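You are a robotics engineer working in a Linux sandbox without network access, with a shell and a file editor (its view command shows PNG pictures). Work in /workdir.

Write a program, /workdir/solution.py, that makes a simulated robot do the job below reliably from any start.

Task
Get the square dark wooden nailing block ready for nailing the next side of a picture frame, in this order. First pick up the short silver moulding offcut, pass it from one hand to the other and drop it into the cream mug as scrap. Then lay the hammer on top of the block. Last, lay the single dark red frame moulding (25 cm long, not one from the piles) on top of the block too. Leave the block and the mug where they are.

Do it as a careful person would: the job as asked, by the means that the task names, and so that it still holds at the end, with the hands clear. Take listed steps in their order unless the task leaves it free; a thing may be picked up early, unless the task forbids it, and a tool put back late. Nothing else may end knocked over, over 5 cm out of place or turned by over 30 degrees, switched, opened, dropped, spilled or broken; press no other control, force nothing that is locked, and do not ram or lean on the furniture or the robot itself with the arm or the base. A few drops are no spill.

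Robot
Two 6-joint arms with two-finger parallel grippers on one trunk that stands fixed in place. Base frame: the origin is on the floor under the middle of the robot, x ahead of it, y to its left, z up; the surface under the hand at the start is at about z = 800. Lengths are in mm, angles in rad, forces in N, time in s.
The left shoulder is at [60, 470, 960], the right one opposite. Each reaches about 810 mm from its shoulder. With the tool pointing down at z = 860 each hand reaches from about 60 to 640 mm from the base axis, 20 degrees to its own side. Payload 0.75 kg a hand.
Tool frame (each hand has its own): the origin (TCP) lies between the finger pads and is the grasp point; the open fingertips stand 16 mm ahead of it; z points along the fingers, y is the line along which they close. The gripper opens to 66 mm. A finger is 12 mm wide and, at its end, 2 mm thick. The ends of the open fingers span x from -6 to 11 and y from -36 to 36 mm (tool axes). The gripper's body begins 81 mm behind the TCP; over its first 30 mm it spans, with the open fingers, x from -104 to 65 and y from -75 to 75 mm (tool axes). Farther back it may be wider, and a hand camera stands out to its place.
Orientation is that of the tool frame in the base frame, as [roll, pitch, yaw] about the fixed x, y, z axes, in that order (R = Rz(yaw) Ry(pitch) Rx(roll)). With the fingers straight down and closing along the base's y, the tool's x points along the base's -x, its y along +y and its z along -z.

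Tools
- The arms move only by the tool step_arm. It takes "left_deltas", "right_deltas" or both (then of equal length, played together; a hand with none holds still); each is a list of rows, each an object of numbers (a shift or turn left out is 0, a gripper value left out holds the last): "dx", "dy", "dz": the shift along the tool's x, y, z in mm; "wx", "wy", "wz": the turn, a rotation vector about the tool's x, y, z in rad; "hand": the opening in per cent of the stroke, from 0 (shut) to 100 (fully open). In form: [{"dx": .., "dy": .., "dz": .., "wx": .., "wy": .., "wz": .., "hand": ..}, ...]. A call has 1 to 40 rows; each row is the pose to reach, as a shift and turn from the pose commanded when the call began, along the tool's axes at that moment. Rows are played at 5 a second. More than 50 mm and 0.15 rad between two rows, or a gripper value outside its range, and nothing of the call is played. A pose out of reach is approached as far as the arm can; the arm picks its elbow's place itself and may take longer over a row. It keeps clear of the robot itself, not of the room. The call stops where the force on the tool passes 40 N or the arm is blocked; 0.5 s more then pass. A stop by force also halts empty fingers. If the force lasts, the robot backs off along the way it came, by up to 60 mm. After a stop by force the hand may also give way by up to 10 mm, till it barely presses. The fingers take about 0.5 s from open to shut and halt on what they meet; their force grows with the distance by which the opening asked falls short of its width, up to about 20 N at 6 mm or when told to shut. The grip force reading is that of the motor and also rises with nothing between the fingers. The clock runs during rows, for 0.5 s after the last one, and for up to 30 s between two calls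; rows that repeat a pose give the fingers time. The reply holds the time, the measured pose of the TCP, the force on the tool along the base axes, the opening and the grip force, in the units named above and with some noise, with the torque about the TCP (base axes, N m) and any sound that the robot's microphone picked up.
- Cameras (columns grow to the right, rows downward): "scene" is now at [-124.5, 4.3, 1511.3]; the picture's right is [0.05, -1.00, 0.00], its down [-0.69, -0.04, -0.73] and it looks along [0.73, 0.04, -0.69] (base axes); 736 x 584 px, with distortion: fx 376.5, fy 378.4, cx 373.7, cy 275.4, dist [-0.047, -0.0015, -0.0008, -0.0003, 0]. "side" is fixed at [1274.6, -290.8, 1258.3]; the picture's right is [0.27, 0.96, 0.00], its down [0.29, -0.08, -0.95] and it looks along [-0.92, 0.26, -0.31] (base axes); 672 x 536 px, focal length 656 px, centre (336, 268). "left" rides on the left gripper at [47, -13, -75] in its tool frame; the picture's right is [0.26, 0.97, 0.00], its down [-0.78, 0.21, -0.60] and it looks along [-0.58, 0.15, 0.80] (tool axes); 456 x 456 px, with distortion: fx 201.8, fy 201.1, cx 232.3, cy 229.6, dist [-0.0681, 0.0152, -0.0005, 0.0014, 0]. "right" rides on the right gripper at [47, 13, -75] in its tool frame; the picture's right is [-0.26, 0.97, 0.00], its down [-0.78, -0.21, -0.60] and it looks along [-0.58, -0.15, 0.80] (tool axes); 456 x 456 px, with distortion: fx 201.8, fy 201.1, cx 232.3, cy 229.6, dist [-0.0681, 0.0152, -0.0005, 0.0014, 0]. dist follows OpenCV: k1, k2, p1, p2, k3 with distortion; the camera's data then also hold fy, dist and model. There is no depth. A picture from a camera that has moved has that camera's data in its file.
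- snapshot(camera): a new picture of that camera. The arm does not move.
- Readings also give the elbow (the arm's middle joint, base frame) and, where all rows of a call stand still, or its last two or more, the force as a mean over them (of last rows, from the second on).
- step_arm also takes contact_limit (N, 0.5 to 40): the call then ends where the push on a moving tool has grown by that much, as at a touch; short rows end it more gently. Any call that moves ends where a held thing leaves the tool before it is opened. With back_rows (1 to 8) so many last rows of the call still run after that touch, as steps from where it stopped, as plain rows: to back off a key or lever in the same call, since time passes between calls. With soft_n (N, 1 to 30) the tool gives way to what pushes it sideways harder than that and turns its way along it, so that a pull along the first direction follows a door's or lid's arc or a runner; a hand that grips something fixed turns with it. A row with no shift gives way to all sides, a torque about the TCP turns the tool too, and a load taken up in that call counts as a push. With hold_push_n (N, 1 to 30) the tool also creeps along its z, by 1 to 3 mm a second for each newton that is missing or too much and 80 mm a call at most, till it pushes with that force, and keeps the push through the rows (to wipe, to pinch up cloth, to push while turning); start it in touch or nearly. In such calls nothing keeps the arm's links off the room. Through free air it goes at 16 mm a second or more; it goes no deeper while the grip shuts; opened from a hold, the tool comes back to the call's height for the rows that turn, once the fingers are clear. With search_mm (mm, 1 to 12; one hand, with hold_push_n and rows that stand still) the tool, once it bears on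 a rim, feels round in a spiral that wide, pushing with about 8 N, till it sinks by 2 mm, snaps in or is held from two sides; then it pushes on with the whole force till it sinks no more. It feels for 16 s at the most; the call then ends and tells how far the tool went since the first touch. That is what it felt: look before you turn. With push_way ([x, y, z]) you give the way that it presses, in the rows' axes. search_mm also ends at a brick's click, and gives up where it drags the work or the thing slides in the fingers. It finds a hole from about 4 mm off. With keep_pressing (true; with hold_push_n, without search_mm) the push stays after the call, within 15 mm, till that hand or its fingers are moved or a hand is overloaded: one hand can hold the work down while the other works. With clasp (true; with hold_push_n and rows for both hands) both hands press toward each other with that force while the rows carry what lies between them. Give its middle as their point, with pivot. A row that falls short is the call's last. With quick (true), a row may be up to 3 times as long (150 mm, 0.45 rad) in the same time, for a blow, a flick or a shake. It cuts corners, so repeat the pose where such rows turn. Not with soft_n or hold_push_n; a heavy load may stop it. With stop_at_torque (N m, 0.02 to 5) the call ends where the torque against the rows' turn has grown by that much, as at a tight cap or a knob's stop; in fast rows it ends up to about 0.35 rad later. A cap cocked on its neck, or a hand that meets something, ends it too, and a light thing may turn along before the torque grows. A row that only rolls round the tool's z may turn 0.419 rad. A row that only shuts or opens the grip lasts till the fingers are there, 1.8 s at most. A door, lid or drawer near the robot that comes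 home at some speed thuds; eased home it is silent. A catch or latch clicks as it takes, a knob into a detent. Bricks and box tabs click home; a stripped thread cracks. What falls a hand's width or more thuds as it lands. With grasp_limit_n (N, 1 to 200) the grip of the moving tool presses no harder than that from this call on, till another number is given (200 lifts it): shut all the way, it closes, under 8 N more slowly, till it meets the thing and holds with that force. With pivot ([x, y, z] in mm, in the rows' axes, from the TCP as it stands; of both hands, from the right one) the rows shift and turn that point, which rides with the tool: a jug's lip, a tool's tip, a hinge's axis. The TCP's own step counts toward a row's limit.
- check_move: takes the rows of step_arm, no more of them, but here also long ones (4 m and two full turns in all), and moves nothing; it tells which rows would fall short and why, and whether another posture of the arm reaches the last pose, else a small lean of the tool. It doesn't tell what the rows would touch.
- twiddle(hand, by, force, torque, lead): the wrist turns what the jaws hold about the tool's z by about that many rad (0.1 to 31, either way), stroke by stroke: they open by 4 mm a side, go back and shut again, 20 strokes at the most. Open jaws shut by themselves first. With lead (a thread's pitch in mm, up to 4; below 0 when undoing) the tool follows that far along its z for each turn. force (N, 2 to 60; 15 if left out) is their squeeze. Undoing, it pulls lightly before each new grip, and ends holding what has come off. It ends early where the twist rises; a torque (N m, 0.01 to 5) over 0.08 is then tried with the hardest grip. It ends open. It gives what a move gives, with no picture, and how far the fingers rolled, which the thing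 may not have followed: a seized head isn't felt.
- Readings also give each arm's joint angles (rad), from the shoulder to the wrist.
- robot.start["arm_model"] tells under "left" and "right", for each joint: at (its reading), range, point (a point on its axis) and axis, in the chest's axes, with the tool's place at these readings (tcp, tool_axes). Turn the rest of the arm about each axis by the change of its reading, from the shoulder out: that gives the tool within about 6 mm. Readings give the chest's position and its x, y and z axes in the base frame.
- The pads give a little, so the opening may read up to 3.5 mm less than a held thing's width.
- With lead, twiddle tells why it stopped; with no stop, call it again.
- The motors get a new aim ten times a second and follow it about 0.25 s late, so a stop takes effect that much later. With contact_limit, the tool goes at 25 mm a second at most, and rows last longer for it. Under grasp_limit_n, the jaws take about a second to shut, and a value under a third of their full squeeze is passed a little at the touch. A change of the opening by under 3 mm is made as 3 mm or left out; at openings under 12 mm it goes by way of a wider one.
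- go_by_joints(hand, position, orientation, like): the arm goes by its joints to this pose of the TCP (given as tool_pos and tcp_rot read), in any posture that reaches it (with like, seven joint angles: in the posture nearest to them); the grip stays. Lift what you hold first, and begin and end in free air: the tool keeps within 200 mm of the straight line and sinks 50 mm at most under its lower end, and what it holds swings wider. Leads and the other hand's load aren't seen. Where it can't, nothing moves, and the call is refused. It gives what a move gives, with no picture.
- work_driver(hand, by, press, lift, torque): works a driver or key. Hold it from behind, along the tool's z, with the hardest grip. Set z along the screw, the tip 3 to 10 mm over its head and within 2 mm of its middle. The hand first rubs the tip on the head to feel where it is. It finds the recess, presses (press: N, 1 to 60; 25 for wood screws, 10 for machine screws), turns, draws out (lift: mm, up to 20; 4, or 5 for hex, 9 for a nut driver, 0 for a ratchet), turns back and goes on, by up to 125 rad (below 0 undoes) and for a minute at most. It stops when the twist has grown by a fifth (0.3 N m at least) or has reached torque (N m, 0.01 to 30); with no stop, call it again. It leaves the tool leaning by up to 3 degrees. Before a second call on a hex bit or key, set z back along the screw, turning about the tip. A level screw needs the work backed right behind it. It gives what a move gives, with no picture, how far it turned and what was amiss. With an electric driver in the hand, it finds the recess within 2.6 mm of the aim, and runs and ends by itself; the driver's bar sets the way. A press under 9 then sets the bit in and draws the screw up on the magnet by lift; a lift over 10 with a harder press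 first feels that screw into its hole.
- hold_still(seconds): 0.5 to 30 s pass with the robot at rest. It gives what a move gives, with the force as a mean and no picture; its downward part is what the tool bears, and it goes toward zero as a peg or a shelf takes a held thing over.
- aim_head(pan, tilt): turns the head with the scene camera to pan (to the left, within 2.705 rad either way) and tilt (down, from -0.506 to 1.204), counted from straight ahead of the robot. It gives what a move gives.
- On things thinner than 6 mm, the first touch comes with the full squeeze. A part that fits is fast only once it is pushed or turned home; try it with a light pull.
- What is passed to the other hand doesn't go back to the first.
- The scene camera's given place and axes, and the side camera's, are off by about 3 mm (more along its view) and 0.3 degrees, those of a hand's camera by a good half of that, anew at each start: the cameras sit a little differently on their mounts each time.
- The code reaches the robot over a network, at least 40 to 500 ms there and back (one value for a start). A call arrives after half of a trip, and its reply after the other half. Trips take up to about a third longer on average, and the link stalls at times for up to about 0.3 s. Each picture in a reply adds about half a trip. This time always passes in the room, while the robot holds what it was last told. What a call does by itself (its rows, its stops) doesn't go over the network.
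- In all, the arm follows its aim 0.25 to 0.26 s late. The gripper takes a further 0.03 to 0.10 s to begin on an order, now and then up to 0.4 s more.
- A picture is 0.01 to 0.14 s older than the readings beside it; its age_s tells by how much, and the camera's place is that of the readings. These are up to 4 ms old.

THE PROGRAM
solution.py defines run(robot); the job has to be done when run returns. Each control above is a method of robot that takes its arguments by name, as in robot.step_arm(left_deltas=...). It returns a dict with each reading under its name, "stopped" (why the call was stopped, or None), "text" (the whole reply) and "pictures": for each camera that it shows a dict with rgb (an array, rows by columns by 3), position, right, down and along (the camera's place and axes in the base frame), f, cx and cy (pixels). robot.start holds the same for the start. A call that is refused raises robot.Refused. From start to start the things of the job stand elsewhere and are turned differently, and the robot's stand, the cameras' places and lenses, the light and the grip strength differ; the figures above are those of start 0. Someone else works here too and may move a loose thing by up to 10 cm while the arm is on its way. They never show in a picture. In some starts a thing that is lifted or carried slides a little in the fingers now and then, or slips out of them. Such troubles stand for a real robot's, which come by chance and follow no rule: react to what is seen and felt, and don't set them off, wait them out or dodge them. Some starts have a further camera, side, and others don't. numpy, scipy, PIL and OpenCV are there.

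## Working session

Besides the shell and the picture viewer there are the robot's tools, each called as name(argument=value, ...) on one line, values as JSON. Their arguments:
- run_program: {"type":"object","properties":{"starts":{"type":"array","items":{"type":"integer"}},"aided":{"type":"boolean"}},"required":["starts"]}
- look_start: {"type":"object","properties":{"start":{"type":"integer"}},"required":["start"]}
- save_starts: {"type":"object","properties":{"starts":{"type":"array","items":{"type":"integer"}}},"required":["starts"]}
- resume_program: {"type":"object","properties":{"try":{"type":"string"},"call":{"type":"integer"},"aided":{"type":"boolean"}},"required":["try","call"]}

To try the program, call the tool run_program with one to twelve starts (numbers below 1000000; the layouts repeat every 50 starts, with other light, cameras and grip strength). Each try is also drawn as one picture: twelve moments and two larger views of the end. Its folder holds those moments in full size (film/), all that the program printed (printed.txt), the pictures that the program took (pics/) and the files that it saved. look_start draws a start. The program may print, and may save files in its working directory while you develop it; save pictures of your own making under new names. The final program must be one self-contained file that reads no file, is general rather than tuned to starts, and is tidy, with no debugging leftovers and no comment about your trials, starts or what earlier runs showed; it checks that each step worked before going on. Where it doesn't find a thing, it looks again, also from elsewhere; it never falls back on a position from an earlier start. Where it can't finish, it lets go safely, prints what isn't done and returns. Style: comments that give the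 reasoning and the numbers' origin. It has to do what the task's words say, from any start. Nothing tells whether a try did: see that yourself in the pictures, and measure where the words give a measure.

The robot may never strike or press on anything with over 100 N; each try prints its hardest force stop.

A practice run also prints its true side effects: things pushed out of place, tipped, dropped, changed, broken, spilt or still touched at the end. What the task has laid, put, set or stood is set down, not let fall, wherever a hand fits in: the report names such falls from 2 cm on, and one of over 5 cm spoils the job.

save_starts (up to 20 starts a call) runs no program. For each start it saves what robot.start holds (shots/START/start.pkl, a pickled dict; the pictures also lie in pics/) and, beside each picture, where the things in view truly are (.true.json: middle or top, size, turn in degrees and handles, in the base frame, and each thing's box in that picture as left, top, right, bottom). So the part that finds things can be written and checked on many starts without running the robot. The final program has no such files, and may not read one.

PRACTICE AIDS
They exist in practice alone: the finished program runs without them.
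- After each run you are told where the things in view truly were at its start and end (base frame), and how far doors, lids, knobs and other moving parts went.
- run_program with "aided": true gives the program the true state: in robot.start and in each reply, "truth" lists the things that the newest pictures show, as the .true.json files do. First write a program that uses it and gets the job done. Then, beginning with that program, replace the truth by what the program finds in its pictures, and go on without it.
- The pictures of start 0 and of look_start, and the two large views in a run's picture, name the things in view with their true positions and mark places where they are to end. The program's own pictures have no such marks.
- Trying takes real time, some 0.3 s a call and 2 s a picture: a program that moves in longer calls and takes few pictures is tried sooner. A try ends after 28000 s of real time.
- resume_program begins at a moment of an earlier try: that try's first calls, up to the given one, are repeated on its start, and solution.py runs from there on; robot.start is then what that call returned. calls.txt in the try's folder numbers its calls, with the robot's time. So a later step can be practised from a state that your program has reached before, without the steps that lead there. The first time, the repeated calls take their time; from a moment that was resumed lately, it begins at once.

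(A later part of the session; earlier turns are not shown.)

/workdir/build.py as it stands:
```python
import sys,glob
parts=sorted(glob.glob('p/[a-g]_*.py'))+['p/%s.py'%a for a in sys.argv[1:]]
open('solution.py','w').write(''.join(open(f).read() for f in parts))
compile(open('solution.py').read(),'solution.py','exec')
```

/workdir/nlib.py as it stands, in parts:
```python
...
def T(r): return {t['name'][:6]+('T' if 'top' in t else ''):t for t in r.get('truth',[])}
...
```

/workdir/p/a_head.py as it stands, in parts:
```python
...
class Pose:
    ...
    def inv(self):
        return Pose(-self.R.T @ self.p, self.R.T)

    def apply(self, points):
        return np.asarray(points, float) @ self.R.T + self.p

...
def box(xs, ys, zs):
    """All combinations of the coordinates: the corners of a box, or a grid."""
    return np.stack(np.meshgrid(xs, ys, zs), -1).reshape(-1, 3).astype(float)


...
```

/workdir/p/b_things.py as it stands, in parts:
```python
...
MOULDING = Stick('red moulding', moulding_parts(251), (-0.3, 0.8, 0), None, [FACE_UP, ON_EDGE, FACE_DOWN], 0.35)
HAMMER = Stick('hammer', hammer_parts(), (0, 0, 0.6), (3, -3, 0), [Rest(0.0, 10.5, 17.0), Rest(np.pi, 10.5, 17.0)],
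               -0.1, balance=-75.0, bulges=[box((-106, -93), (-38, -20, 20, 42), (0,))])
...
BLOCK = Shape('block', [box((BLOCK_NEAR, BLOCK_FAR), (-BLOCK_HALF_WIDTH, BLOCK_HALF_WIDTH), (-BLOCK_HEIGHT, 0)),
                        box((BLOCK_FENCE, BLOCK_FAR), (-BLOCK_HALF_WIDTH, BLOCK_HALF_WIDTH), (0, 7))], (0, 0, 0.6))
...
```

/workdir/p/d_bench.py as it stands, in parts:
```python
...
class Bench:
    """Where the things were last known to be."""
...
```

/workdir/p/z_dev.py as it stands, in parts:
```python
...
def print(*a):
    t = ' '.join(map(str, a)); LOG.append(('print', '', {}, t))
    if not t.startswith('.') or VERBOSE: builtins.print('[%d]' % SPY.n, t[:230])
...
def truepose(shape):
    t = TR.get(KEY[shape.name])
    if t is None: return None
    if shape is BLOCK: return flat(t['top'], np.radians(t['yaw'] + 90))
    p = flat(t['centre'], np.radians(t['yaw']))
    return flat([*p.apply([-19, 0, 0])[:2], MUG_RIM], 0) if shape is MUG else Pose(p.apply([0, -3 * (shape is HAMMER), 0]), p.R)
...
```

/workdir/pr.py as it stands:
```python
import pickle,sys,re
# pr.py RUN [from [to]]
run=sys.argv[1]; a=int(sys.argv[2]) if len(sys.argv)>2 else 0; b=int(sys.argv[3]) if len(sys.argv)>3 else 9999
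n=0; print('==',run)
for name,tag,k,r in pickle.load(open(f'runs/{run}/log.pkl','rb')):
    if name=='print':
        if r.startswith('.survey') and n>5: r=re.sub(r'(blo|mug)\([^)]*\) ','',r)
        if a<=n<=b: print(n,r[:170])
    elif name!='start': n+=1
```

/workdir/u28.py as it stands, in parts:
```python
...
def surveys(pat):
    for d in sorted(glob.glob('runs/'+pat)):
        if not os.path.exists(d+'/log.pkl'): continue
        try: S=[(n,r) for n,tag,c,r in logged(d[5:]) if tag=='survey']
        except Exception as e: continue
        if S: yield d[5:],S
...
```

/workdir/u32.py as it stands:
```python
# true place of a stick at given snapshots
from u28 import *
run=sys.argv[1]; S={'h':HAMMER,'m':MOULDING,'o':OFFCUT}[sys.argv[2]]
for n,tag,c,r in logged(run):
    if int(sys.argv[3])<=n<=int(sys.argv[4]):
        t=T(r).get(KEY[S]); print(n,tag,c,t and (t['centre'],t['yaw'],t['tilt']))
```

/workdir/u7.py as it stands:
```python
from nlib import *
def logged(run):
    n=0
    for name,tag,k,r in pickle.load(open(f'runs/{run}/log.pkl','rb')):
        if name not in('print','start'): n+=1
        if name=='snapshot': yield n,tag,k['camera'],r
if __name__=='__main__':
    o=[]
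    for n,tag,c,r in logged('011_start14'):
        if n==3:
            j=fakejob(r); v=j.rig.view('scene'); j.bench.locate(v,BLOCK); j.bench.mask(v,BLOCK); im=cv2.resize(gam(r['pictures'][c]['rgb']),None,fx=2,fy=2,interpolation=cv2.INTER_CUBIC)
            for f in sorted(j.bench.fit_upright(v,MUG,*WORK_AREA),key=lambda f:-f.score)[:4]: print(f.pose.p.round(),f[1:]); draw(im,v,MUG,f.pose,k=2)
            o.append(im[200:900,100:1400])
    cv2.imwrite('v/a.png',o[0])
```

run_program(starts=[53,55,56,59,61,62], aided=true)

```text
start 53: the program ran to its end; ended at 196 s after 117 calls; force stops 0; side effects: none; picture: runs/023_start53/film.png
truly, at the start (base frame, mm): silver moulding offcut middle [390.0, 416.0, 809.0], turned 159.0 degrees; mug middle [352.0, -217.0, 847.0], turned -159.0 degrees; hammer middle [653.0, -238.0, 810.0], turned -78.0 degrees; nailing block top [522.0, 50.0, 830.0], turned -91.0 degrees; twenty-five centimetre red frame moulding middle [397.0, 239.0, 809.0], turned 13.0 degrees; nailing block middle [530.0, 50.0, 818.0], turned -90.0 degrees
truly, at the end (base frame, mm): silver moulding offcut middle [365.0, -218.0, 837.0], turned 62.0 degrees; mug middle [352.0, -216.0, 847.0], turned -159.0 degrees; hammer middle [653.0, -238.0, 810.0], turned -78.0 degrees; nailing block top [522.0, 50.0, 830.0], turned -91.0 degrees; twenty-five centimetre red frame moulding middle [397.0, 239.0, 809.0], turned 13.0 degrees; drill speed switch middle [423.0, -537.0, 826.0], slid to 0.0 (shut 0.0, open 10.0); cordless drill middle [423.0, -610.0, 825.0], turned -3.0 degrees; charcoal picture frame middle [294.0, -624.0, 827.0], turned -92.0 degrees; drill trigger middle [448.0, -607.0, 825.0], slid to -0.0 (shut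 0.0, open 8.0); black picture frame middle [292.0, -622.0, 809.0], turned -90.0 degrees; drill clutch ring middle [487.0, -568.0, 825.0], turned to -0.0 degrees (shut 0.0, open 288.0); drill chuck middle [520.0, -570.0, 824.0], turned to -0.0 degrees (shut 0.0, open 360.0); rear battery catch middle [386.0, -699.0, 826.0], turned to -0.0 degrees (shut 0.0, open 10.0); drill battery middle [414.0, -699.0, 825.0], turned -3.0 degrees; black spacer strip middle [566.0, -670.0, 803.0], turned -161.0 degrees; black spacer strip middle [582.0, -655.0, 803.0], turned -161.0 degrees
truly, parts that move: drill speed switch slides from 0 (shut) to 10 (open) mm: 0 at the start, 0 to 0 on the way, 0 at the end; drill trigger slides from 0 (shut) to 8 (open) mm: -0 at the start, -0 to -0 on the way, -0 at the end; drill clutch ring turns from 0 (shut) to 288 (open) degrees: -0 at the start, -0 to -0 on the way, -0 at the end; drill chuck turns from 0 (shut) to 360 (open) degrees: -0 at the start, -0 to -0 on the way, -0 at the end; rear battery catch turns from 0 (shut) to 10 (open) degrees: -0 at the start, -0 to -0 on the way, -0 at the end; blue mini drawer slides from 0 (shut) to 88 (open) mm: -0 at the start, -0 to -0 on the way, -0 at the end; red mini drawer slides from 0 (shut) to 88 (open) mm: 0 at the start, 0 to 0 on the way, 0 at the end; front clamp screw turns from 0 (shut) to 1440 (open) degrees: 0 at the start, 0 to 0 on the way, 0 at the end
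[3] FAULT miss_sil
[47] FAULT setdown
[47] Setback: staged.
[117] Done.
[117] t 195.7 cpu 23

start 55: the program ran to its end; ended at 153 s after 93 calls; force stops 0; side effects: none; picture: runs/023_start55/film.png
truly, at the start (base frame, mm): silver moulding offcut middle [345.0, 208.0, 809.0], turned 137.0 degrees; mug middle [342.0, -281.0, 847.0], turned -81.0 degrees; hammer middle [638.0, -229.0, 810.0], turned 20.0 degrees; nailing block top [572.0, 50.0, 830.0], turned -91.0 degrees; twenty-five centimetre red frame moulding middle [480.0, 333.0, 809.0], turned -115.0 degrees; nailing block middle [580.0, 50.0, 818.0], turned -90.0 degrees
truly, at the end (base frame, mm): silver moulding offcut middle [330.0, -269.0, 837.0], turned -146.0 degrees; mug middle [341.0, -281.0, 847.0], turned -82.0 degrees; hammer middle [638.0, -229.0, 810.0], turned 20.0 degrees; nailing block top [572.0, 50.0, 830.0], turned -91.0 degrees; twenty-five centimetre red frame moulding middle [480.0, 333.0, 809.0], turned -115.0 degrees; charcoal picture frame middle [344.0, -624.0, 827.0], turned -92.0 degrees; drill speed switch middle [473.0, -537.0, 826.0], slid to 0.0 (shut 0.0, open 10.0); black picture frame middle [342.0, -622.0, 809.0], turned -90.0 degrees; cordless drill middle [473.0, -610.0, 825.0], turned -3.0 degrees; drill trigger middle [498.0, -608.0, 825.0], slid to -0.0 (shut 0.0, open 8.0); drill clutch ring middle [537.0, -568.0, 825.0], turned to -0.0 degrees (shut 0.0, open 288.0); rear battery catch middle [435.0, -699.0, 826.0], turned to -0.0 degrees (shut 0.0, open 10.0); drill chuck middle [570.0, -570.0, 824.0], turned to -0.0 degrees (shut 0.0, open 360.0); drill battery middle [464.0, -699.0, 825.0], turned -3.0 degrees; black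 spacer strip middle [616.0, -671.0, 803.0], turned -161.0 degrees; front clamp screw middle [558.0, 760.0, 823.0], turned to 0.0 degrees (shut 0.0, open 1440.0)
truly, parts that move: drill speed switch slides from 0 (shut) to 10 (open) mm: 0 at the start, 0 to 0 on the way, 0 at the end; drill trigger slides from 0 (shut) to 8 (open) mm: -0 at the start, -0 to -0 on the way, -0 at the end; drill clutch ring turns from 0 (shut) to 288 (open) degrees: -0 at the start, -0 to -0 on the way, -0 at the end; rear battery catch turns from 0 (shut) to 10 (open) degrees: -0 at the start, -0 to -0 on the way, -0 at the end; drill chuck turns from 0 (shut) to 360 (open) degrees: -0 at the start, -0 to -0 on the way, -0 at the end; front clamp screw turns from 0 (shut) to 1440 (open) degrees: 0 at the start, 0 to 0 on the way, 0 at the end
[44] FAULT rim
[48] Setback: the silver offcut slipped in the right hand.
[93] Done.
[93] t 153.2 cpu 17

start 56: the program ran to its end; ended at 244 s after 129 calls; force stops 0; side effects: offcut on the floor; picture: runs/023_start56/film.png
truly, at the start (base frame, mm): silver moulding offcut middle [493.0, 338.0, 809.0], turned -90.0 degrees; mug middle [354.0, -318.0, 847.0], turned 64.0 degrees; hammer middle [549.0, -344.0, 810.0], turned -125.0 degrees; nailing block top [572.0, 50.0, 830.0], turned -91.0 degrees; twenty-five centimetre red frame moulding middle [571.0, 357.0, 809.0], turned 101.0 degrees; nailing block middle [580.0, 50.0, 818.0], turned -90.0 degrees
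truly, at the end (base frame, mm): silver moulding offcut middle [204.0, -416.0, 9.0], turned -14.0 degrees; mug middle [354.0, -318.0, 847.0], turned 64.0 degrees; hammer middle [549.0, -344.0, 810.0], turned -125.0 degrees; nailing block top [572.0, 50.0, 830.0], turned -91.0 degrees; twenty-five centimetre red frame moulding middle [571.0, 357.0, 809.0], turned 101.0 degrees; drill speed switch middle [473.0, -537.0, 826.0], slid to 0.0 (shut 0.0, open 10.0); charcoal picture frame middle [344.0, -624.0, 827.0], turned -92.0 degrees; black picture frame middle [342.0, -622.0, 809.0], turned -90.0 degrees; cordless drill middle [473.0, -610.0, 825.0], turned -3.0 degrees; drill trigger middle [498.0, -608.0, 825.0], slid to -0.0 (shut 0.0, open 8.0); drill clutch ring middle [537.0, -568.0, 825.0], turned to -0.0 degrees (shut 0.0, open 288.0); rear battery catch middle [435.0, -699.0, 826.0], turned to -0.0 degrees (shut 0.0, open 10.0); drill chuck middle [570.0, -570.0, 824.0], turned to -0.0 degrees (shut 0.0, open 360.0); drill battery middle [464.0, -699.0, 825.0], turned -3.0 degrees; black spacer strip middle [616.0, -671.0, 803.0], turned -161.0 degrees; front clamp screw middle [558.0, 760.0, 823.0], turned to 0.0 degrees (shut 0.0, open 1440.0)
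truly, parts that move: drill speed switch slides from 0 (shut) to 10 (open) mm: 0 at the start, 0 to 0 on the way, 0 at the end; drill trigger slides from 0 (shut) to 8 (open) mm: -0 at the start, -0 to -0 on the way, -0 at the end; drill clutch ring turns from 0 (shut) to 288 (open) degrees: -0 at the start, -0 to -0 on the way, -0 at the end; rear battery catch turns from 0 (shut) to 10 (open) degrees: -0 at the start, -0 to -0 on the way, -0 at the end; drill chuck turns from 0 (shut) to 360 (open) degrees: -0 at the start, -0 to -0 on the way, -0 at the end; front clamp screw turns from 0 (shut) to 1440 (open) degrees: 0 at the start, 0 to 0 on the way, 0 at the end; blue mini drawer slides from 0 (shut) to 88 (open) mm: -0 at the start, -0 to -0 on the way, -0 at the end; red mini drawer slides from 0 (shut) to 88 (open) mm: 0 at the start, 0 to 0 on the way, 0 at the end
[47] FAULT rim
[49] !! fumble ['heard: thud, thud']
[51] Setback: the silver offcut slipped in the right hand.
[57] Setback: the silver offcut has been moved.
[70] Setback: the right hand does not reach that far.
[83] Setback: the right hand does not reach that far.
[96] Setback: the right hand does not reach that far.
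[109] Setback: the right hand does not reach that far.
[112] Setback: the right hand does not reach that far.
[115] Setback: the right hand does not reach that far.
[129] Not done: the offcut from hand to hand and into the mug; the hammer onto the block; the moulding onto the block; the last check of the hammer.
[129] t 243.6 cpu 57

start 59: the program ran to its end; ended at 93 s after 53 calls; force stops 0; side effects: none; picture: runs/023_start59/film.png
truly, at the start (base frame, mm): silver moulding offcut middle [348.0, 269.0, 809.0], turned -46.0 degrees; mug middle [296.0, -190.0, 847.0], turned 46.0 degrees; hammer middle [702.0, -223.0, 810.0], turned -22.0 degrees; nailing block top [522.0, 50.0, 830.0], turned -91.0 degrees; twenty-five centimetre red frame moulding middle [575.0, 292.0, 809.0], turned 24.0 degrees; nailing block middle [530.0, 50.0, 818.0], turned -90.0 degrees
truly, at the end (base frame, mm): silver moulding offcut middle [276.0, -197.0, 837.0], turned 139.0 degrees; mug middle [296.0, -190.0, 847.0], turned 46.0 degrees; hammer middle [702.0, -223.0, 810.0], turned -22.0 degrees; nailing block top [522.0, 50.0, 830.0], turned -91.0 degrees; twenty-five centimetre red frame moulding middle [575.0, 292.0, 809.0], turned 24.0 degrees; drill speed switch middle [423.0, -537.0, 826.0], slid to 0.0 (shut 0.0, open 10.0); cordless drill middle [423.0, -610.0, 825.0], turned -3.0 degrees; charcoal picture frame middle [294.0, -624.0, 827.0], turned -92.0 degrees; drill trigger middle [448.0, -607.0, 825.0], slid to -0.0 (shut 0.0, open 8.0); black picture frame middle [292.0, -622.0, 809.0], turned -90.0 degrees; drill clutch ring middle [487.0, -568.0, 825.0], turned to -0.0 degrees (shut 0.0, open 288.0); drill chuck middle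 [520.0, -570.0, 824.0], turned to -0.0 degrees (shut 0.0, open 360.0); rear battery catch middle [386.0, -699.0, 826.0], turned to -0.0 degrees (shut 0.0, open 10.0); drill battery middle [414.0, -699.0, 825.0], turned -3.0 degrees; black spacer strip middle [566.0, -670.0, 803.0], turned -161.0 degrees; black spacer strip middle [582.0, -655.0, 803.0], turned -161.0 degrees
truly, parts that move: drill speed switch slides from 0 (shut) to 10 (open) mm: 0 at the start, 0 to 0 on the way, 0 at the end; drill trigger slides from 0 (shut) to 8 (open) mm: -0 at the start, -0 to -0 on the way, -0 at the end; drill clutch ring turns from 0 (shut) to 288 (open) degrees: -0 at the start, -0 to -0 on the way, -0 at the end; drill chuck turns from 0 (shut) to 360 (open) degrees: -0 at the start, -0 to -0 on the way, -0 at the end; rear battery catch turns from 0 (shut) to 10 (open) degrees: -0 at the start, -0 to -0 on the way, -0 at the end; front clamp screw turns from 0 (shut) to 1440 (open) degrees: 0 at the start, 0 to 0 on the way, 0 at the end; red mini drawer slides from 0 (shut) to 88 (open) mm: 0 at the start, 0 to 0 on the way, 0 at the end; blue mini drawer slides from 0 (shut) to 88 (open) mm: -0 at the start, -0 to -0 on the way, -0 at the end
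[45] FAULT overmug
[46] !! fumble ['heard: thud']
[48] Setback: the silver offcut slipped in the right hand.
[53] Done.
[53] t 93.2 cpu 13

start 61: the program ran to its end; ended at 211 s after 121 calls; force stops 0; side effects: hammer was dropped, not set down; hammer was let fall 5 cm into its place; picture: runs/023_start61/film.png
truly, at the start (base frame, mm): silver moulding offcut middle [292.0, 354.0, 809.0], turned 27.0 degrees; mug middle [303.0, -405.0, 847.0], turned 136.0 degrees; hammer middle [581.0, -275.0, 810.0], turned -31.0 degrees; nailing block top [522.0, 0.0, 830.0], turned -91.0 degrees; twenty-five centimetre red frame moulding middle [553.0, 292.0, 809.0], turned 141.0 degrees; nailing block middle [530.0, 0.0, 818.0], turned -90.0 degrees; drill speed switch middle [423.0, -587.0, 826.0], slid to 0.0 (shut 0.0, open 10.0)
truly, at the end (base frame, mm): silver moulding offcut middle [292.0, 354.0, 809.0], turned 27.0 degrees; mug middle [303.0, -405.0, 847.0], turned 136.0 degrees; hammer middle [493.0, -38.0, 842.0], turned 4.0 degrees; nailing block top [526.0, 0.0, 830.0], turned -90.0 degrees; twenty-five centimetre red frame moulding middle [491.0, 55.0, 839.0], turned 167.0 degrees; drill speed switch middle [423.0, -587.0, 826.0], slid to 0.0 (shut 0.0, open 10.0); cordless drill middle [423.0, -660.0, 825.0], turned -3.0 degrees; charcoal picture frame middle [294.0, -674.0, 827.0], turned -92.0 degrees; drill clutch ring middle [487.0, -618.0, 825.0], turned to -0.0 degrees (shut 0.0, open 288.0); drill trigger middle [448.0, -657.0, 825.0], slid to -0.0 (shut 0.0, open 8.0); black picture frame middle [292.0, -672.0, 809.0], turned -90.0 degrees; drill chuck middle [520.0, -620.0, 824.0], turned to -0.0 degrees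 (shut 0.0, open 360.0); rear battery catch middle [386.0, -749.0, 826.0], turned to -0.0 degrees (shut 0.0, open 10.0); drill battery middle [414.0, -749.0, 825.0], turned -3.0 degrees; front clamp screw middle [508.0, 710.0, 823.0], turned to 0.0 degrees (shut 0.0, open 1440.0); front clamp jaw middle [560.0, 710.0, 821.0], slid to 0.0 (shut 0.0, open 12.0)
truly, parts that move: drill speed switch slides from 0 (shut) to 10 (open) mm: 0 at the start, 0 to 0 on the way, 0 at the end; drill clutch ring turns from 0 (shut) to 288 (open) degrees: -0 at the start, -0 to -0 on the way, -0 at the end; drill trigger slides from 0 (shut) to 8 (open) mm: -0 at the start, -0 to -0 on the way, -0 at the end; drill chuck turns from 0 (shut) to 360 (open) degrees: -0 at the start, -0 to -0 on the way, -0 at the end; rear battery catch turns from 0 (shut) to 10 (open) degrees: -0 at the start, -0 to -0 on the way, -0 at the end; front clamp screw turns from 0 (shut) to 1440 (open) degrees: 0 at the start, 0 to 0 on the way, 0 at the end; front clamp jaw slides from 0 (shut) to 12 (open) mm: 0 at the start, 0 to 0 on the way, 0 at the end; red mini drawer slides from 0 (shut) to 88 (open) mm: 0 at the start, 0 to 0 on the way, 0 at the end
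[20] FAULT block_ham
[23] Setback: the hammer slipped in the right hand.
[77] FAULT block_red
[80] Setback: the red moulding slipped in the left hand.
[121] Done.
[121] t 211.2 cpu 30

start 62: the program ran to its end; ended at 226 s after 111 calls; force stops 1, the hardest at 40 N; side effects: none; picture: runs/023_start62/film.png
truly, at the start (base frame, mm): silver moulding offcut middle [327.0, 353.0, 809.0], turned 60.0 degrees; mug middle [359.0, -271.0, 847.0], turned 18.0 degrees; hammer middle [596.0, -302.0, 810.0], turned -131.0 degrees; nailing block top [572.0, 50.0, 830.0], turned -91.0 degrees; twenty-five centimetre red frame moulding middle [565.0, 328.0, 809.0], turned 35.0 degrees; nailing block middle [580.0, 50.0, 818.0], turned -90.0 degrees
truly, at the end (base frame, mm): silver moulding offcut middle [327.0, 353.0, 809.0], turned 60.0 degrees; mug middle [359.0, -271.0, 847.0], turned 18.0 degrees; hammer middle [508.0, -17.0, 840.0], turned -164.0 degrees; nailing block top [571.0, 49.0, 830.0], turned -91.0 degrees; twenty-five centimetre red frame moulding middle [543.0, 95.0, 839.0], turned 13.0 degrees; charcoal picture frame middle [344.0, -624.0, 827.0], turned -92.0 degrees; drill speed switch middle [473.0, -537.0, 826.0], slid to 0.0 (shut 0.0, open 10.0); black picture frame middle [342.0, -622.0, 809.0], turned -90.0 degrees; cordless drill middle [473.0, -610.0, 825.0], turned -3.0 degrees; drill trigger middle [498.0, -607.0, 825.0], slid to -0.0 (shut 0.0, open 8.0); drill clutch ring middle [537.0, -568.0, 825.0], turned to -0.0 degrees (shut 0.0, open 288.0); rear battery catch middle [436.0, -699.0, 826.0], turned to -0.0 degrees (shut 0.0, open 10.0); drill chuck middle [570.0, -570.0, 824.0], turned to -0.0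 degrees (shut 0.0, open 360.0); drill battery middle [464.0, -699.0, 825.0], turned -3.0 degrees; front battery catch middle [492.0, -702.0, 825.0], turned to -0.0 degrees (shut 0.0, open 10.0); black spacer strip middle [616.0, -670.0, 803.0], turned -161.0 degrees
truly, parts that move: drill speed switch slides from 0 (shut) to 10 (open) mm: 0 at the start, 0 to 0 on the way, 0 at the end; drill trigger slides from 0 (shut) to 8 (open) mm: -0 at the start, -0 to -0 on the way, -0 at the end; drill clutch ring turns from 0 (shut) to 288 (open) degrees: -0 at the start, -0 to -0 on the way, -0 at the end; rear battery catch turns from 0 (shut) to 10 (open) degrees: -0 at the start, -0 to -0 on the way, -0 at the end; drill chuck turns from 0 (shut) to 360 (open) degrees: -0 at the start, -0 to -0 on the way, -0 at the end; front battery catch turns from 0 (shut) to 10 (open) degrees: -0 at the start, -0 to -0 on the way, -0 at the end; front clamp screw turns from 0 (shut) to 1440 (open) degrees: 0 at the start, 0 to 0 on the way, 0 at the end; blue mini drawer slides from 0 (shut) to 88 (open) mm: -0 at the start, -0 to -0 on the way, -0 at the end
[3] FAULT miss_blo
[7] FAULT miss_mug
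[11] FAULT miss_red
[11] FAULT pull_ham
[29] pulled hammer (46.0, 0)
[33] FAULT miss2_red
[62] !! lay_on_block ['stops so far: 1, the hardest at 40 N', 'stopped in row 3 (right hand): the force on the tool passed its limit at 40 N (the readings are from after the']
[71] !! lay_on_block ['right hand out of reach, approached as far as the arm can: row 1 (row 1: the arm is stretched; short by 0.0 mm', 'stops so far: 1, the hardest at 40 N']
[77] FAULT miss3_red
[111] Done.
[111] t 225.3 cpu 37
```

```bash
cd /workdir; python pr.py 023_start61 15 125 | cut -c1-170; python u32.py 023_start61 h 15 80; python pr.py 023_start56 50 130 | cut -c1-170
```

```text
== 023_start61
18 .lifted right w1 p10 r0 ham(1 -4 -1 y-1 r0|t1) w 17.1
20 .carried ham(-1 -4 -4 y-1 r1|t3) w 17.1
20 FAULT block_ham
23 Setback: the hammer slipped in the right hand.
28 .survey sil(-0 4 0 y1 r0|t0) ham(10 5 -2 y1 r0|t51) red(5 1 0 y-0 r0|t0) q0.97/1.0 q1.00/1.0 q1.00/1.0 q0.76/0.7 q0.99/1.0 mug False
30 .look ham(17 1 -2 y1 r0|t51) q0.65/0.9
32 .look ham(21 -1 -2 y-1 r0|t51) q0.56/0.9
34 .look ham(29 -3 -2 y-3 r0|t51) q0.53/1.0
38 .sink True left 21 xy [1. 1.] Fz 5.3
43 .lifted right w1 p10 r0 ham(34 -3 -13 y-0 r1|t61) w 15.6
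45 .carried ham(33 -3 -13 y-1 r-0|t60) w 15.6
54 .sink True left 20 xy [ 3. -1.] Fz 4.9
61 .survey sil(-1 4 0 y1 r0|t0) ham(128 20 -2 y-171 r0|t50) red(5 1 0 y-0 r0|t0) q0.98/1.0 q1.00/1.0 q1.00/1.0 q0.65/0.9 q0.99/1.0 mug False
63 .look red(5 -1 0 y4 r0|t0) q1.00/0.6
65 .look red(-5 2 0 y4 r0|t0) q1.00/0.6
67 .look red(4 3 0 y4 r0|t0) q1.00/0.6
69 .look red(4 3 0 y4 r0|t0) q1.00/0.5
71 .sink True left 22 xy [ 0. -1.] Fz 2.7
75 .lifted left w-1 p25 r0 red(5 4 2 y4 r0|t1) w 28.9
77 .carried red(10 11 3 y3 r1|t3) w 28.9
77 FAULT block_red
80 Setback: the red moulding slipped in the left hand.
85 .survey sil(-1 4 0 y1 r0|t0) ham(5 7 -2 y-1 r0|t50) red(8 -3 0 y0 r0|t0) q0.96/1.0 q1.00/1.0 q0.90/0.7 q0.74/0.7 q0.99/1.0 mug False
87 .look red(2 12 0 y5 r0|t0) q0.91/0.7
89 .look red(-26 -3 0 y5 r0|t0) q0.99/0.6
92 .look red(2 9 0 y4 r0|t0) q0.91/0.6
95 .look red(11 9 0 y4 r0|t0) q0.92/0.5
98 .sink True left 23 xy [ 2. -4.] Fz 4.4
104 .lifted left w-1 p20 r0 red(6 10 3 y4 r1|t1) w 28.9
106 .carried red(4 10 3 y3 r-0|t1) w 28.9
114 .sink True left 22 xy [ 1. -2.] Fz 8.2
120 .survey sil(-0 4 0 y1 r0|t0) ham(11 4 -2 y1 r0|t50) red(-10 -1 0 y1 r0|t0) q0.94/1.0 q1.00/1.0 q0.88/0.7 q0.67/0.7 q0.98/1.0 mug False
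121 Done.
121 t 211.2 cpu 30
18 inhand right ([582.0, -278.0, 891.0], -32.0, 1)
20 inhand right ([479.0, -40.0, 915.0], 6.0, 3)
22 lay_on_block scene ([485.0, -46.0, 842.0], 2.0, 51)
28 survey scene ([485.0, -46.0, 842.0], 2.0, 51)
30 look_at_stick right ([485.0, -46.0, 842.0], 2.0, 51)
32 look_at_stick right ([485.0, -46.0, 842.0], 2.0, 51)
34 look_at_stick right ([485.0, -46.0, 842.0], 2.0, 51)
43 inhand right ([481.0, -48.0, 906.0], -1.0, 61)
45 inhand right ([446.0, -44.0, 905.0], 6.0, 60)
46 lay_on_block scene ([446.0, -44.0, 905.0], 6.0, 60)
61 survey scene ([493.0, -38.0, 842.0], 4.0, 50)
63 look_at_stick left ([493.0, -38.0, 842.0], 4.0, 50)
65 look_at_stick left ([493.0, -38.0, 842.0], 4.0, 50)
67 look_at_stick left ([493.0, -38.0, 842.0], 4.0, 50)
69 look_at_stick left ([493.0, -38.0, 842.0], 4.0, 50)
75 inhand left ([493.0, -38.0, 842.0], 4.0, 50)
77 inhand left ([493.0, -38.0, 842.0], 4.0, 50)
79 lay_on_block scene ([493.0, -38.0, 842.0], 4.0, 50)
== 023_start56
50 .mug True mug(3 -16 0 y0 r0|t0) sil(88 136 964 y-89 r71|t180) q1.00/0.9
51 Setback: the silver offcut slipped in the right hand.
55 .survey sil(291 108 800 y-105 r0|t180) ham(-2 2 0 y-1 r0|t0) red(1 -9 0 y-0 r0|t0) q0.93/1.0 q1.00/1.0 q0.39/1.0 q1.00/1.0 q0.97/1.0 q0.83/0.4 mug False
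57 .look sil(254 97 800 y-108 r180|t180) q0.69/0.6
57 .pick setback ['q0.69/0.6']
57 Setback: the silver offcut has been moved.
60 .survey ham(-2 1 0 y-1 r0|t0) red(1 -9 0 y-0 r0|t0) q0.93/1.0 q1.00/1.0 q0.40/1.0 q1.00/1.0 q0.97/1.0 mug False
70 .pull_closer setback []
70 Setback: the right hand does not reach that far.
73 .survey ham(-2 2 0 y-1 r0|t0) red(1 -9 0 y-0 r0|t0) q0.93/1.0 q1.00/1.0 q0.37/1.0 q1.00/1.0 q0.98/1.0 mug False
83 .pull_closer setback []
83 Setback: the right hand does not reach that far.
86 .survey ham(-2 2 0 y-1 r0|t0) red(1 -9 0 y-0 r0|t0) q0.93/1.0 q1.00/1.0 q0.37/1.0 q1.00/1.0 q0.97/1.0 mug False
96 .pull_closer setback []
96 Setback: the right hand does not reach that far.
99 .survey ham(-2 2 0 y-1 r0|t0) red(1 -9 0 y-0 r0|t0) q0.93/1.0 q1.00/1.0 q0.39/1.0 q1.00/1.0 q0.97/1.0 mug False
109 .pull_closer setback []
109 Setback: the right hand does not reach that far.
112 .survey sil(289 1003 800 y116 r0|t180) ham(-2 2 0 y-1 r0|t0) red(1 -9 0 y-0 r0|t0) q0.93/1.0 q1.00/1.0 q0.40/1.0 q1.00/1.0 q0.98/1.0 q0.84/1.0 mug False
112 .pull_closer setback []
112 Setback: the right hand does not reach that far.
115 .survey sil(289 1003 800 y116 r0|t180) ham(-2 2 0 y-1 r0|t0) red(1 -9 0 y-0 r0|t0) q0.93/1.0 q1.00/1.0 q0.40/1.0 q1.00/1.0 q0.98/1.0 q0.83/1.0 mug False
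115 .pull_closer setback []
115 Setback: the right hand does not reach that far.
118 .survey ham(-2 2 0 y-1 r0|t0) red(1 -9 0 y-0 r0|t0) q0.93/1.0 q1.00/1.0 q0.40/1.0 q1.00/1.0 q0.98/1.0 mug False
129 Not done: the offcut from hand to hand and into the mug; the hammer onto the block; the moulding onto the block; the last check of the hammer.
129 t 243.6 cpu 57
```

```bash
cd /workdir && cat > u39.py <<'E'
# true end margins on the block
from u28 import *
for run,S in surveys(sys.argv[1] if len(sys.argv)>1 else '0[12]*'):
    TR={}
    for n,r in S: TR.update(T(r))
    if 'hammer' not in TR or 'nailinT' not in TR: continue
    b=Bench(); b.where[BLOCK]=B=truepose(BLOCK,TR); h=truepose(HAMMER,TR); m=truepose(MOULDING,TR)
    if h.p[2]<835: continue
    q=B.inv()@h; d=b.depth_on_block
    inner=d(h.apply(box((-89,),(-40,0,40),(0,)))); 
    print('%-13s ham %4.0f %4.0f yaw %4.0f z%.0f t%2d head-inner %s bal %3.0f mid %3.0f'%(run,*q.p[:2],np.degrees(q.yaw),h.p[2],TR['hammer']['tilt']%180 if TR['hammer']['tilt']<170 else 180-TR['hammer']['tilt'],inner.round(),d(h.apply(HAMMER.balance)),d(h.p)), '| red mid %3.0f z%.0f gap %3.0f'%(d(m.p),m.p[2],cKDTree(h.apply(HAMMER.spine)).query(m.apply(MOULDING.spine))[0].min()-15) if m.p[2]>830 else '')
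E
python u39.py
```

```text
010_start1    ham    2  -30 yaw   16 z842 t 1 head-inner [ 7. 32. 21.] bal  45 mid  70 | red mid  55 z839 gap  34
010_start15   ham  -60  -68 yaw -160 z840 t 0 head-inner [100.  62.  25.] bal  57 mid  32 | red mid  48 z839 gap  41
010_start17   ham  -67  -77 yaw -161 z840 t 0 head-inner [89. 52. 14.] bal  47 mid  23 | red mid  62 z839 gap  39
010_start2    ham   11  -16 yaw   18 z844 t 2 head-inner [19. 42. 29.] bal  55 mid  84 | red mid  47 z839 gap  27
010_start3    ham  -30  -49 yaw -163 z840 t 0 head-inner [84. 77. 39.] bal  73 mid  51 | red mid  60 z839 gap  30
010_start5    ham    8  -33 yaw   15 z844 t 2 head-inner [ 6. 37. 27.] bal  48 mid  67 | red mid  65 z839 gap  23
011_start10   ham  -25  -49 yaw -174 z840 t 0 head-inner [74. 60. 20.] bal  58 mid  51 | red mid  54 z839 gap  38
011_start12   ham  -56  -71 yaw -158 z840 t 0 head-inner [99. 62. 25.] bal  57 mid  29 | red mid  63 z839 gap  30
011_start13   ham    1  -19 yaw   18 z841 t 0 head-inner [16. 32. 19.] bal  45 mid  81 
011_start16   ham  -32  -55 yaw -163 z840 t 0 head-inner [90. 71. 33.] bal  67 mid  45 | red mid  57 z839 gap  36
011_start6    ham  -68  -55 yaw -160 z840 t 0 head-inner [87. 75. 37.] bal  70 mid  45 | red mid  49 z839 gap  26
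011_start7    ham  -69  -67 yaw -157 z840 t 0 head-inner [96. 67. 31.] bal  62 mid  33 | red mid  59 z839 gap  24
011_start9    ham   43  -22 yaw   16 z844 t 2 head-inner [15. 53. 62.] bal  57 mid  78 | red mid  67 z839 gap   9
014_start13   ham    5  -19 yaw   18 z844 t 2 head-inner [16. 36. 23.] bal  49 mid  81 | red mid  35 z839 gap  38
014_start14   ham  -17  -68 yaw -167 z840 t 0 head-inner [73. 52. 13.] bal  48 mid  32 | red mid  56 z839 gap  57
014_start18   ham  -56  -62 yaw -157 z840 t 0 head-inner [91. 73. 36.] bal  67 mid  38 | red mid  59 z839 gap  15
014_start19   ham   61  -25 yaw   17 z845 t 2 head-inner [11. 49. 79.] bal  53 mid  72 | red mid  58 z839 gap  13
014_start20   ham  -16  -48 yaw -176 z840 t 0 head-inner [63. 59. 19.] bal  58 mid  52 | red mid  60 z839 gap  24
014_start9    ham    6  -23 yaw   17 z844 t 2 head-inner [13. 36. 24.] bal  50 mid  77 | red mid  64 z839 gap  12
015_start21   ham   16  -25 yaw   18 z844 t 2 head-inner [10. 47. 34.] bal  52 mid  75 | red mid  59 z839 gap  27
015_start22   ham   -3  -30 yaw   15 z840 t 0 head-inner [ 8. 26. 16.] bal  40 mid  70 | red mid  47 z839 gap  32
015_start23   ham  -54  -64 yaw -157 z840 t 0 head-inner [93. 71. 34.] bal  65 mid  36 | red mid  58 z839 gap  26
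015_start24   ham    0  -22 yaw   16 z840 t 0 head-inner [15. 30. 19.] bal  43 mid  78 | red mid  56 z839 gap  20
015_start26   ham   28  -35 yaw   13 z844 t 2 head-inner [ 6. 45. 48.] bal  48 mid  65 | red mid  57 z839 gap  31
015_start27   ham   10  -20 yaw   18 z844 t 2 head-inner [15. 41. 28.] bal  54 mid  80 | red mid  59 z839 gap  17
015_start28   ham   -3  -17 yaw   14 z840 t 0 head-inner [23. 26. 16.] bal  39 mid  83 | red mid  37 z839 gap  32
016_start21   ham   17  -24 yaw   18 z844 t 2 head-inner [11. 48. 35.] bal  53 mid  76 | red mid  59 z839 gap  24
016_start25   ham    6   78 yaw   89 z839 t 1 head-inner [88. 89. 79.] bal  97 mid  22 | red mid  60 z849 gap -12
016_start29   ham  -34  -44 yaw -162 z840 t 0 head-inner [78. 82. 46.] bal  79 mid  56 | red mid  43 z839 gap  36
016_start30   ham  -25  -44 yaw -162 z840 t 0 head-inner [79. 73. 45.] bal  79 mid  56 | red mid  37 z839 gap  37
016_start31   ham    9  -24 yaw   19 z844 t 2 head-inner [10. 40. 27.] bal  52 mid  76 | red mid  56 z839 gap  25
016_start32   ham  -62  -61 yaw -151 z840 t 0 head-inner [83. 82. 47.] bal  75 mid  39 | red mid  45 z839 gap  26
016_start33   ham  -17  -35 yaw -170 z840 t 0 head-inner [69. 62. 41.] bal  76 mid  65 | red mid  56 z839 gap  28
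017_start25   ham   -5  -26 yaw   14 z840 t 0 head-inner [14. 24. 14.] bal  37 mid  74 | red mid  44 z839 gap  34
017_start34   ham  -18  -58 yaw -167 z840 t 0 head-inner [73. 62. 23.] bal  58 mid  42 | red mid  62 z839 gap  43
017_start35   ham  -33  -46 yaw -161 z840 t 0 head-inner [79. 82. 45.] bal  79 mid  54 | red mid  28 z839 gap  50
017_start36   ham   -4  -24 yaw   13 z840 t 0 head-inner [17. 24. 15.] bal  38 mid  76 | red mid  42 z839 gap  31
017_start38   ham   -0   -9 yaw   15 z840 t 0 head-inner [29. 29. 19.] bal  42 mid  91 | red mid  24 z839 gap  39
017_start39   ham    7  -42 yaw    2 z844 t 2 head-inner [15. 33. 31.] bal  47 mid  58 | red mid  52 z839 gap  37
017_start54   ham   -6  -64 yaw -172 z840 t 0 head-inner [57. 48.  9.] bal  46 mid  36 | red mid  60 z839 gap  37
017_start58   ham   27  -31 yaw   12 z844 t 2 head-inner [11. 50. 47.] bal  53 mid  69 | red mid  51 z839 gap  33
017_start87   ham    8  -45 yaw    6 z844 t 2 head-inner [ 6. 35. 30.] bal  47 mid  55 | red mid  53 z839 gap  32
018_start51   ham  -80  -37 yaw   18 z857 t26 head-inner [-38. -50. -62.] bal -37 mid  35 
018_start75   ham  -47  -12 yaw    6 z841 t90 head-inner [-16. -20. -24.] bal  -6 mid  68 
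019_start52   ham   -1   -6 yaw    9 z840 t 0 head-inner [32. 26. 19.] bal  39 mid  94 | red mid  35 z839 gap  21
019_start60   ham  -21  -40 yaw -172 z840 t 0 head-inner [71. 66. 32.] bal  70 mid  60 | red mid  48 z839 gap  49
019_start66   ham  -57  -66 yaw -158 z840 t 0 head-inner [96. 67. 30.] bal  62 mid  34 | red mid  52 z839 gap  37
019_start77   ham    4  -37 yaw    9 z844 t 2 head-inner [10. 31. 25.] bal  45 mid  63 | red mid  59 z839 gap  32
023_start61   ham  -33  -41 yaw    4 z842 t50 head-inner [-4. -7. -9.] bal   7 mid  59 | red mid  45 z839 gap  34
023_start62   ham  -63  -64 yaw -163 z840 t 0 head-inner [100.  62.  24.] bal  58 mid  36 | red mid  54 z839 gap  34
```

```bash
cd /workdir && python build.py && wc -l solution.py && awk 'length>120 {print FILENAME":"FNR": "length}' p/[a-g]_*.py; python -m pyflakes solution.py 2>&1 | head; python - <<'E'
import re,ast
s=open('/workdir/solution.py').read(); t=ast.parse(s)
names=set()
for n in ast.walk(t):
    if isinstance(n,(ast.FunctionDef,ast.ClassDef)): names.add(n.name)
    if isinstance(n,ast.Name) and isinstance(n.ctx,ast.Store): names.add(n.id)
    if isinstance(n,ast.Attribute) and isinstance(n.ctx,ast.Store): names.add(n.attr)
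    if isinstance(n,ast.arg): names.add(n.arg)
print([n for n in names if len(re.findall(r'\b'+n+r'\b',s))<2])
E
python --version
```

```text
1396 solution.py
p/b_things.py:92: 121
p/c_seeing.py:117: 128
p/c_seeing.py:133: 124
p/d_bench.py:9: 125
p/d_bench.py:11: 122
p/d_bench.py:50: 123
p/d_bench.py:144: 128
p/d_bench.py:153: 126
p/e_arms.py:84: 128
p/e_arms.py:208: 121
p/f_plan.py:54: 121
p/f_plan.py:105: 125
p/g_job.py:89: 124
p/g_job.py:108: 124
p/g_job.py:122: 121
p/g_job.py:259: 127
p/g_job.py:292: 125
p/g_job.py:340: 125
python3.13: No module named pyflakes
['__matmul__']
Python 3.13.15
```

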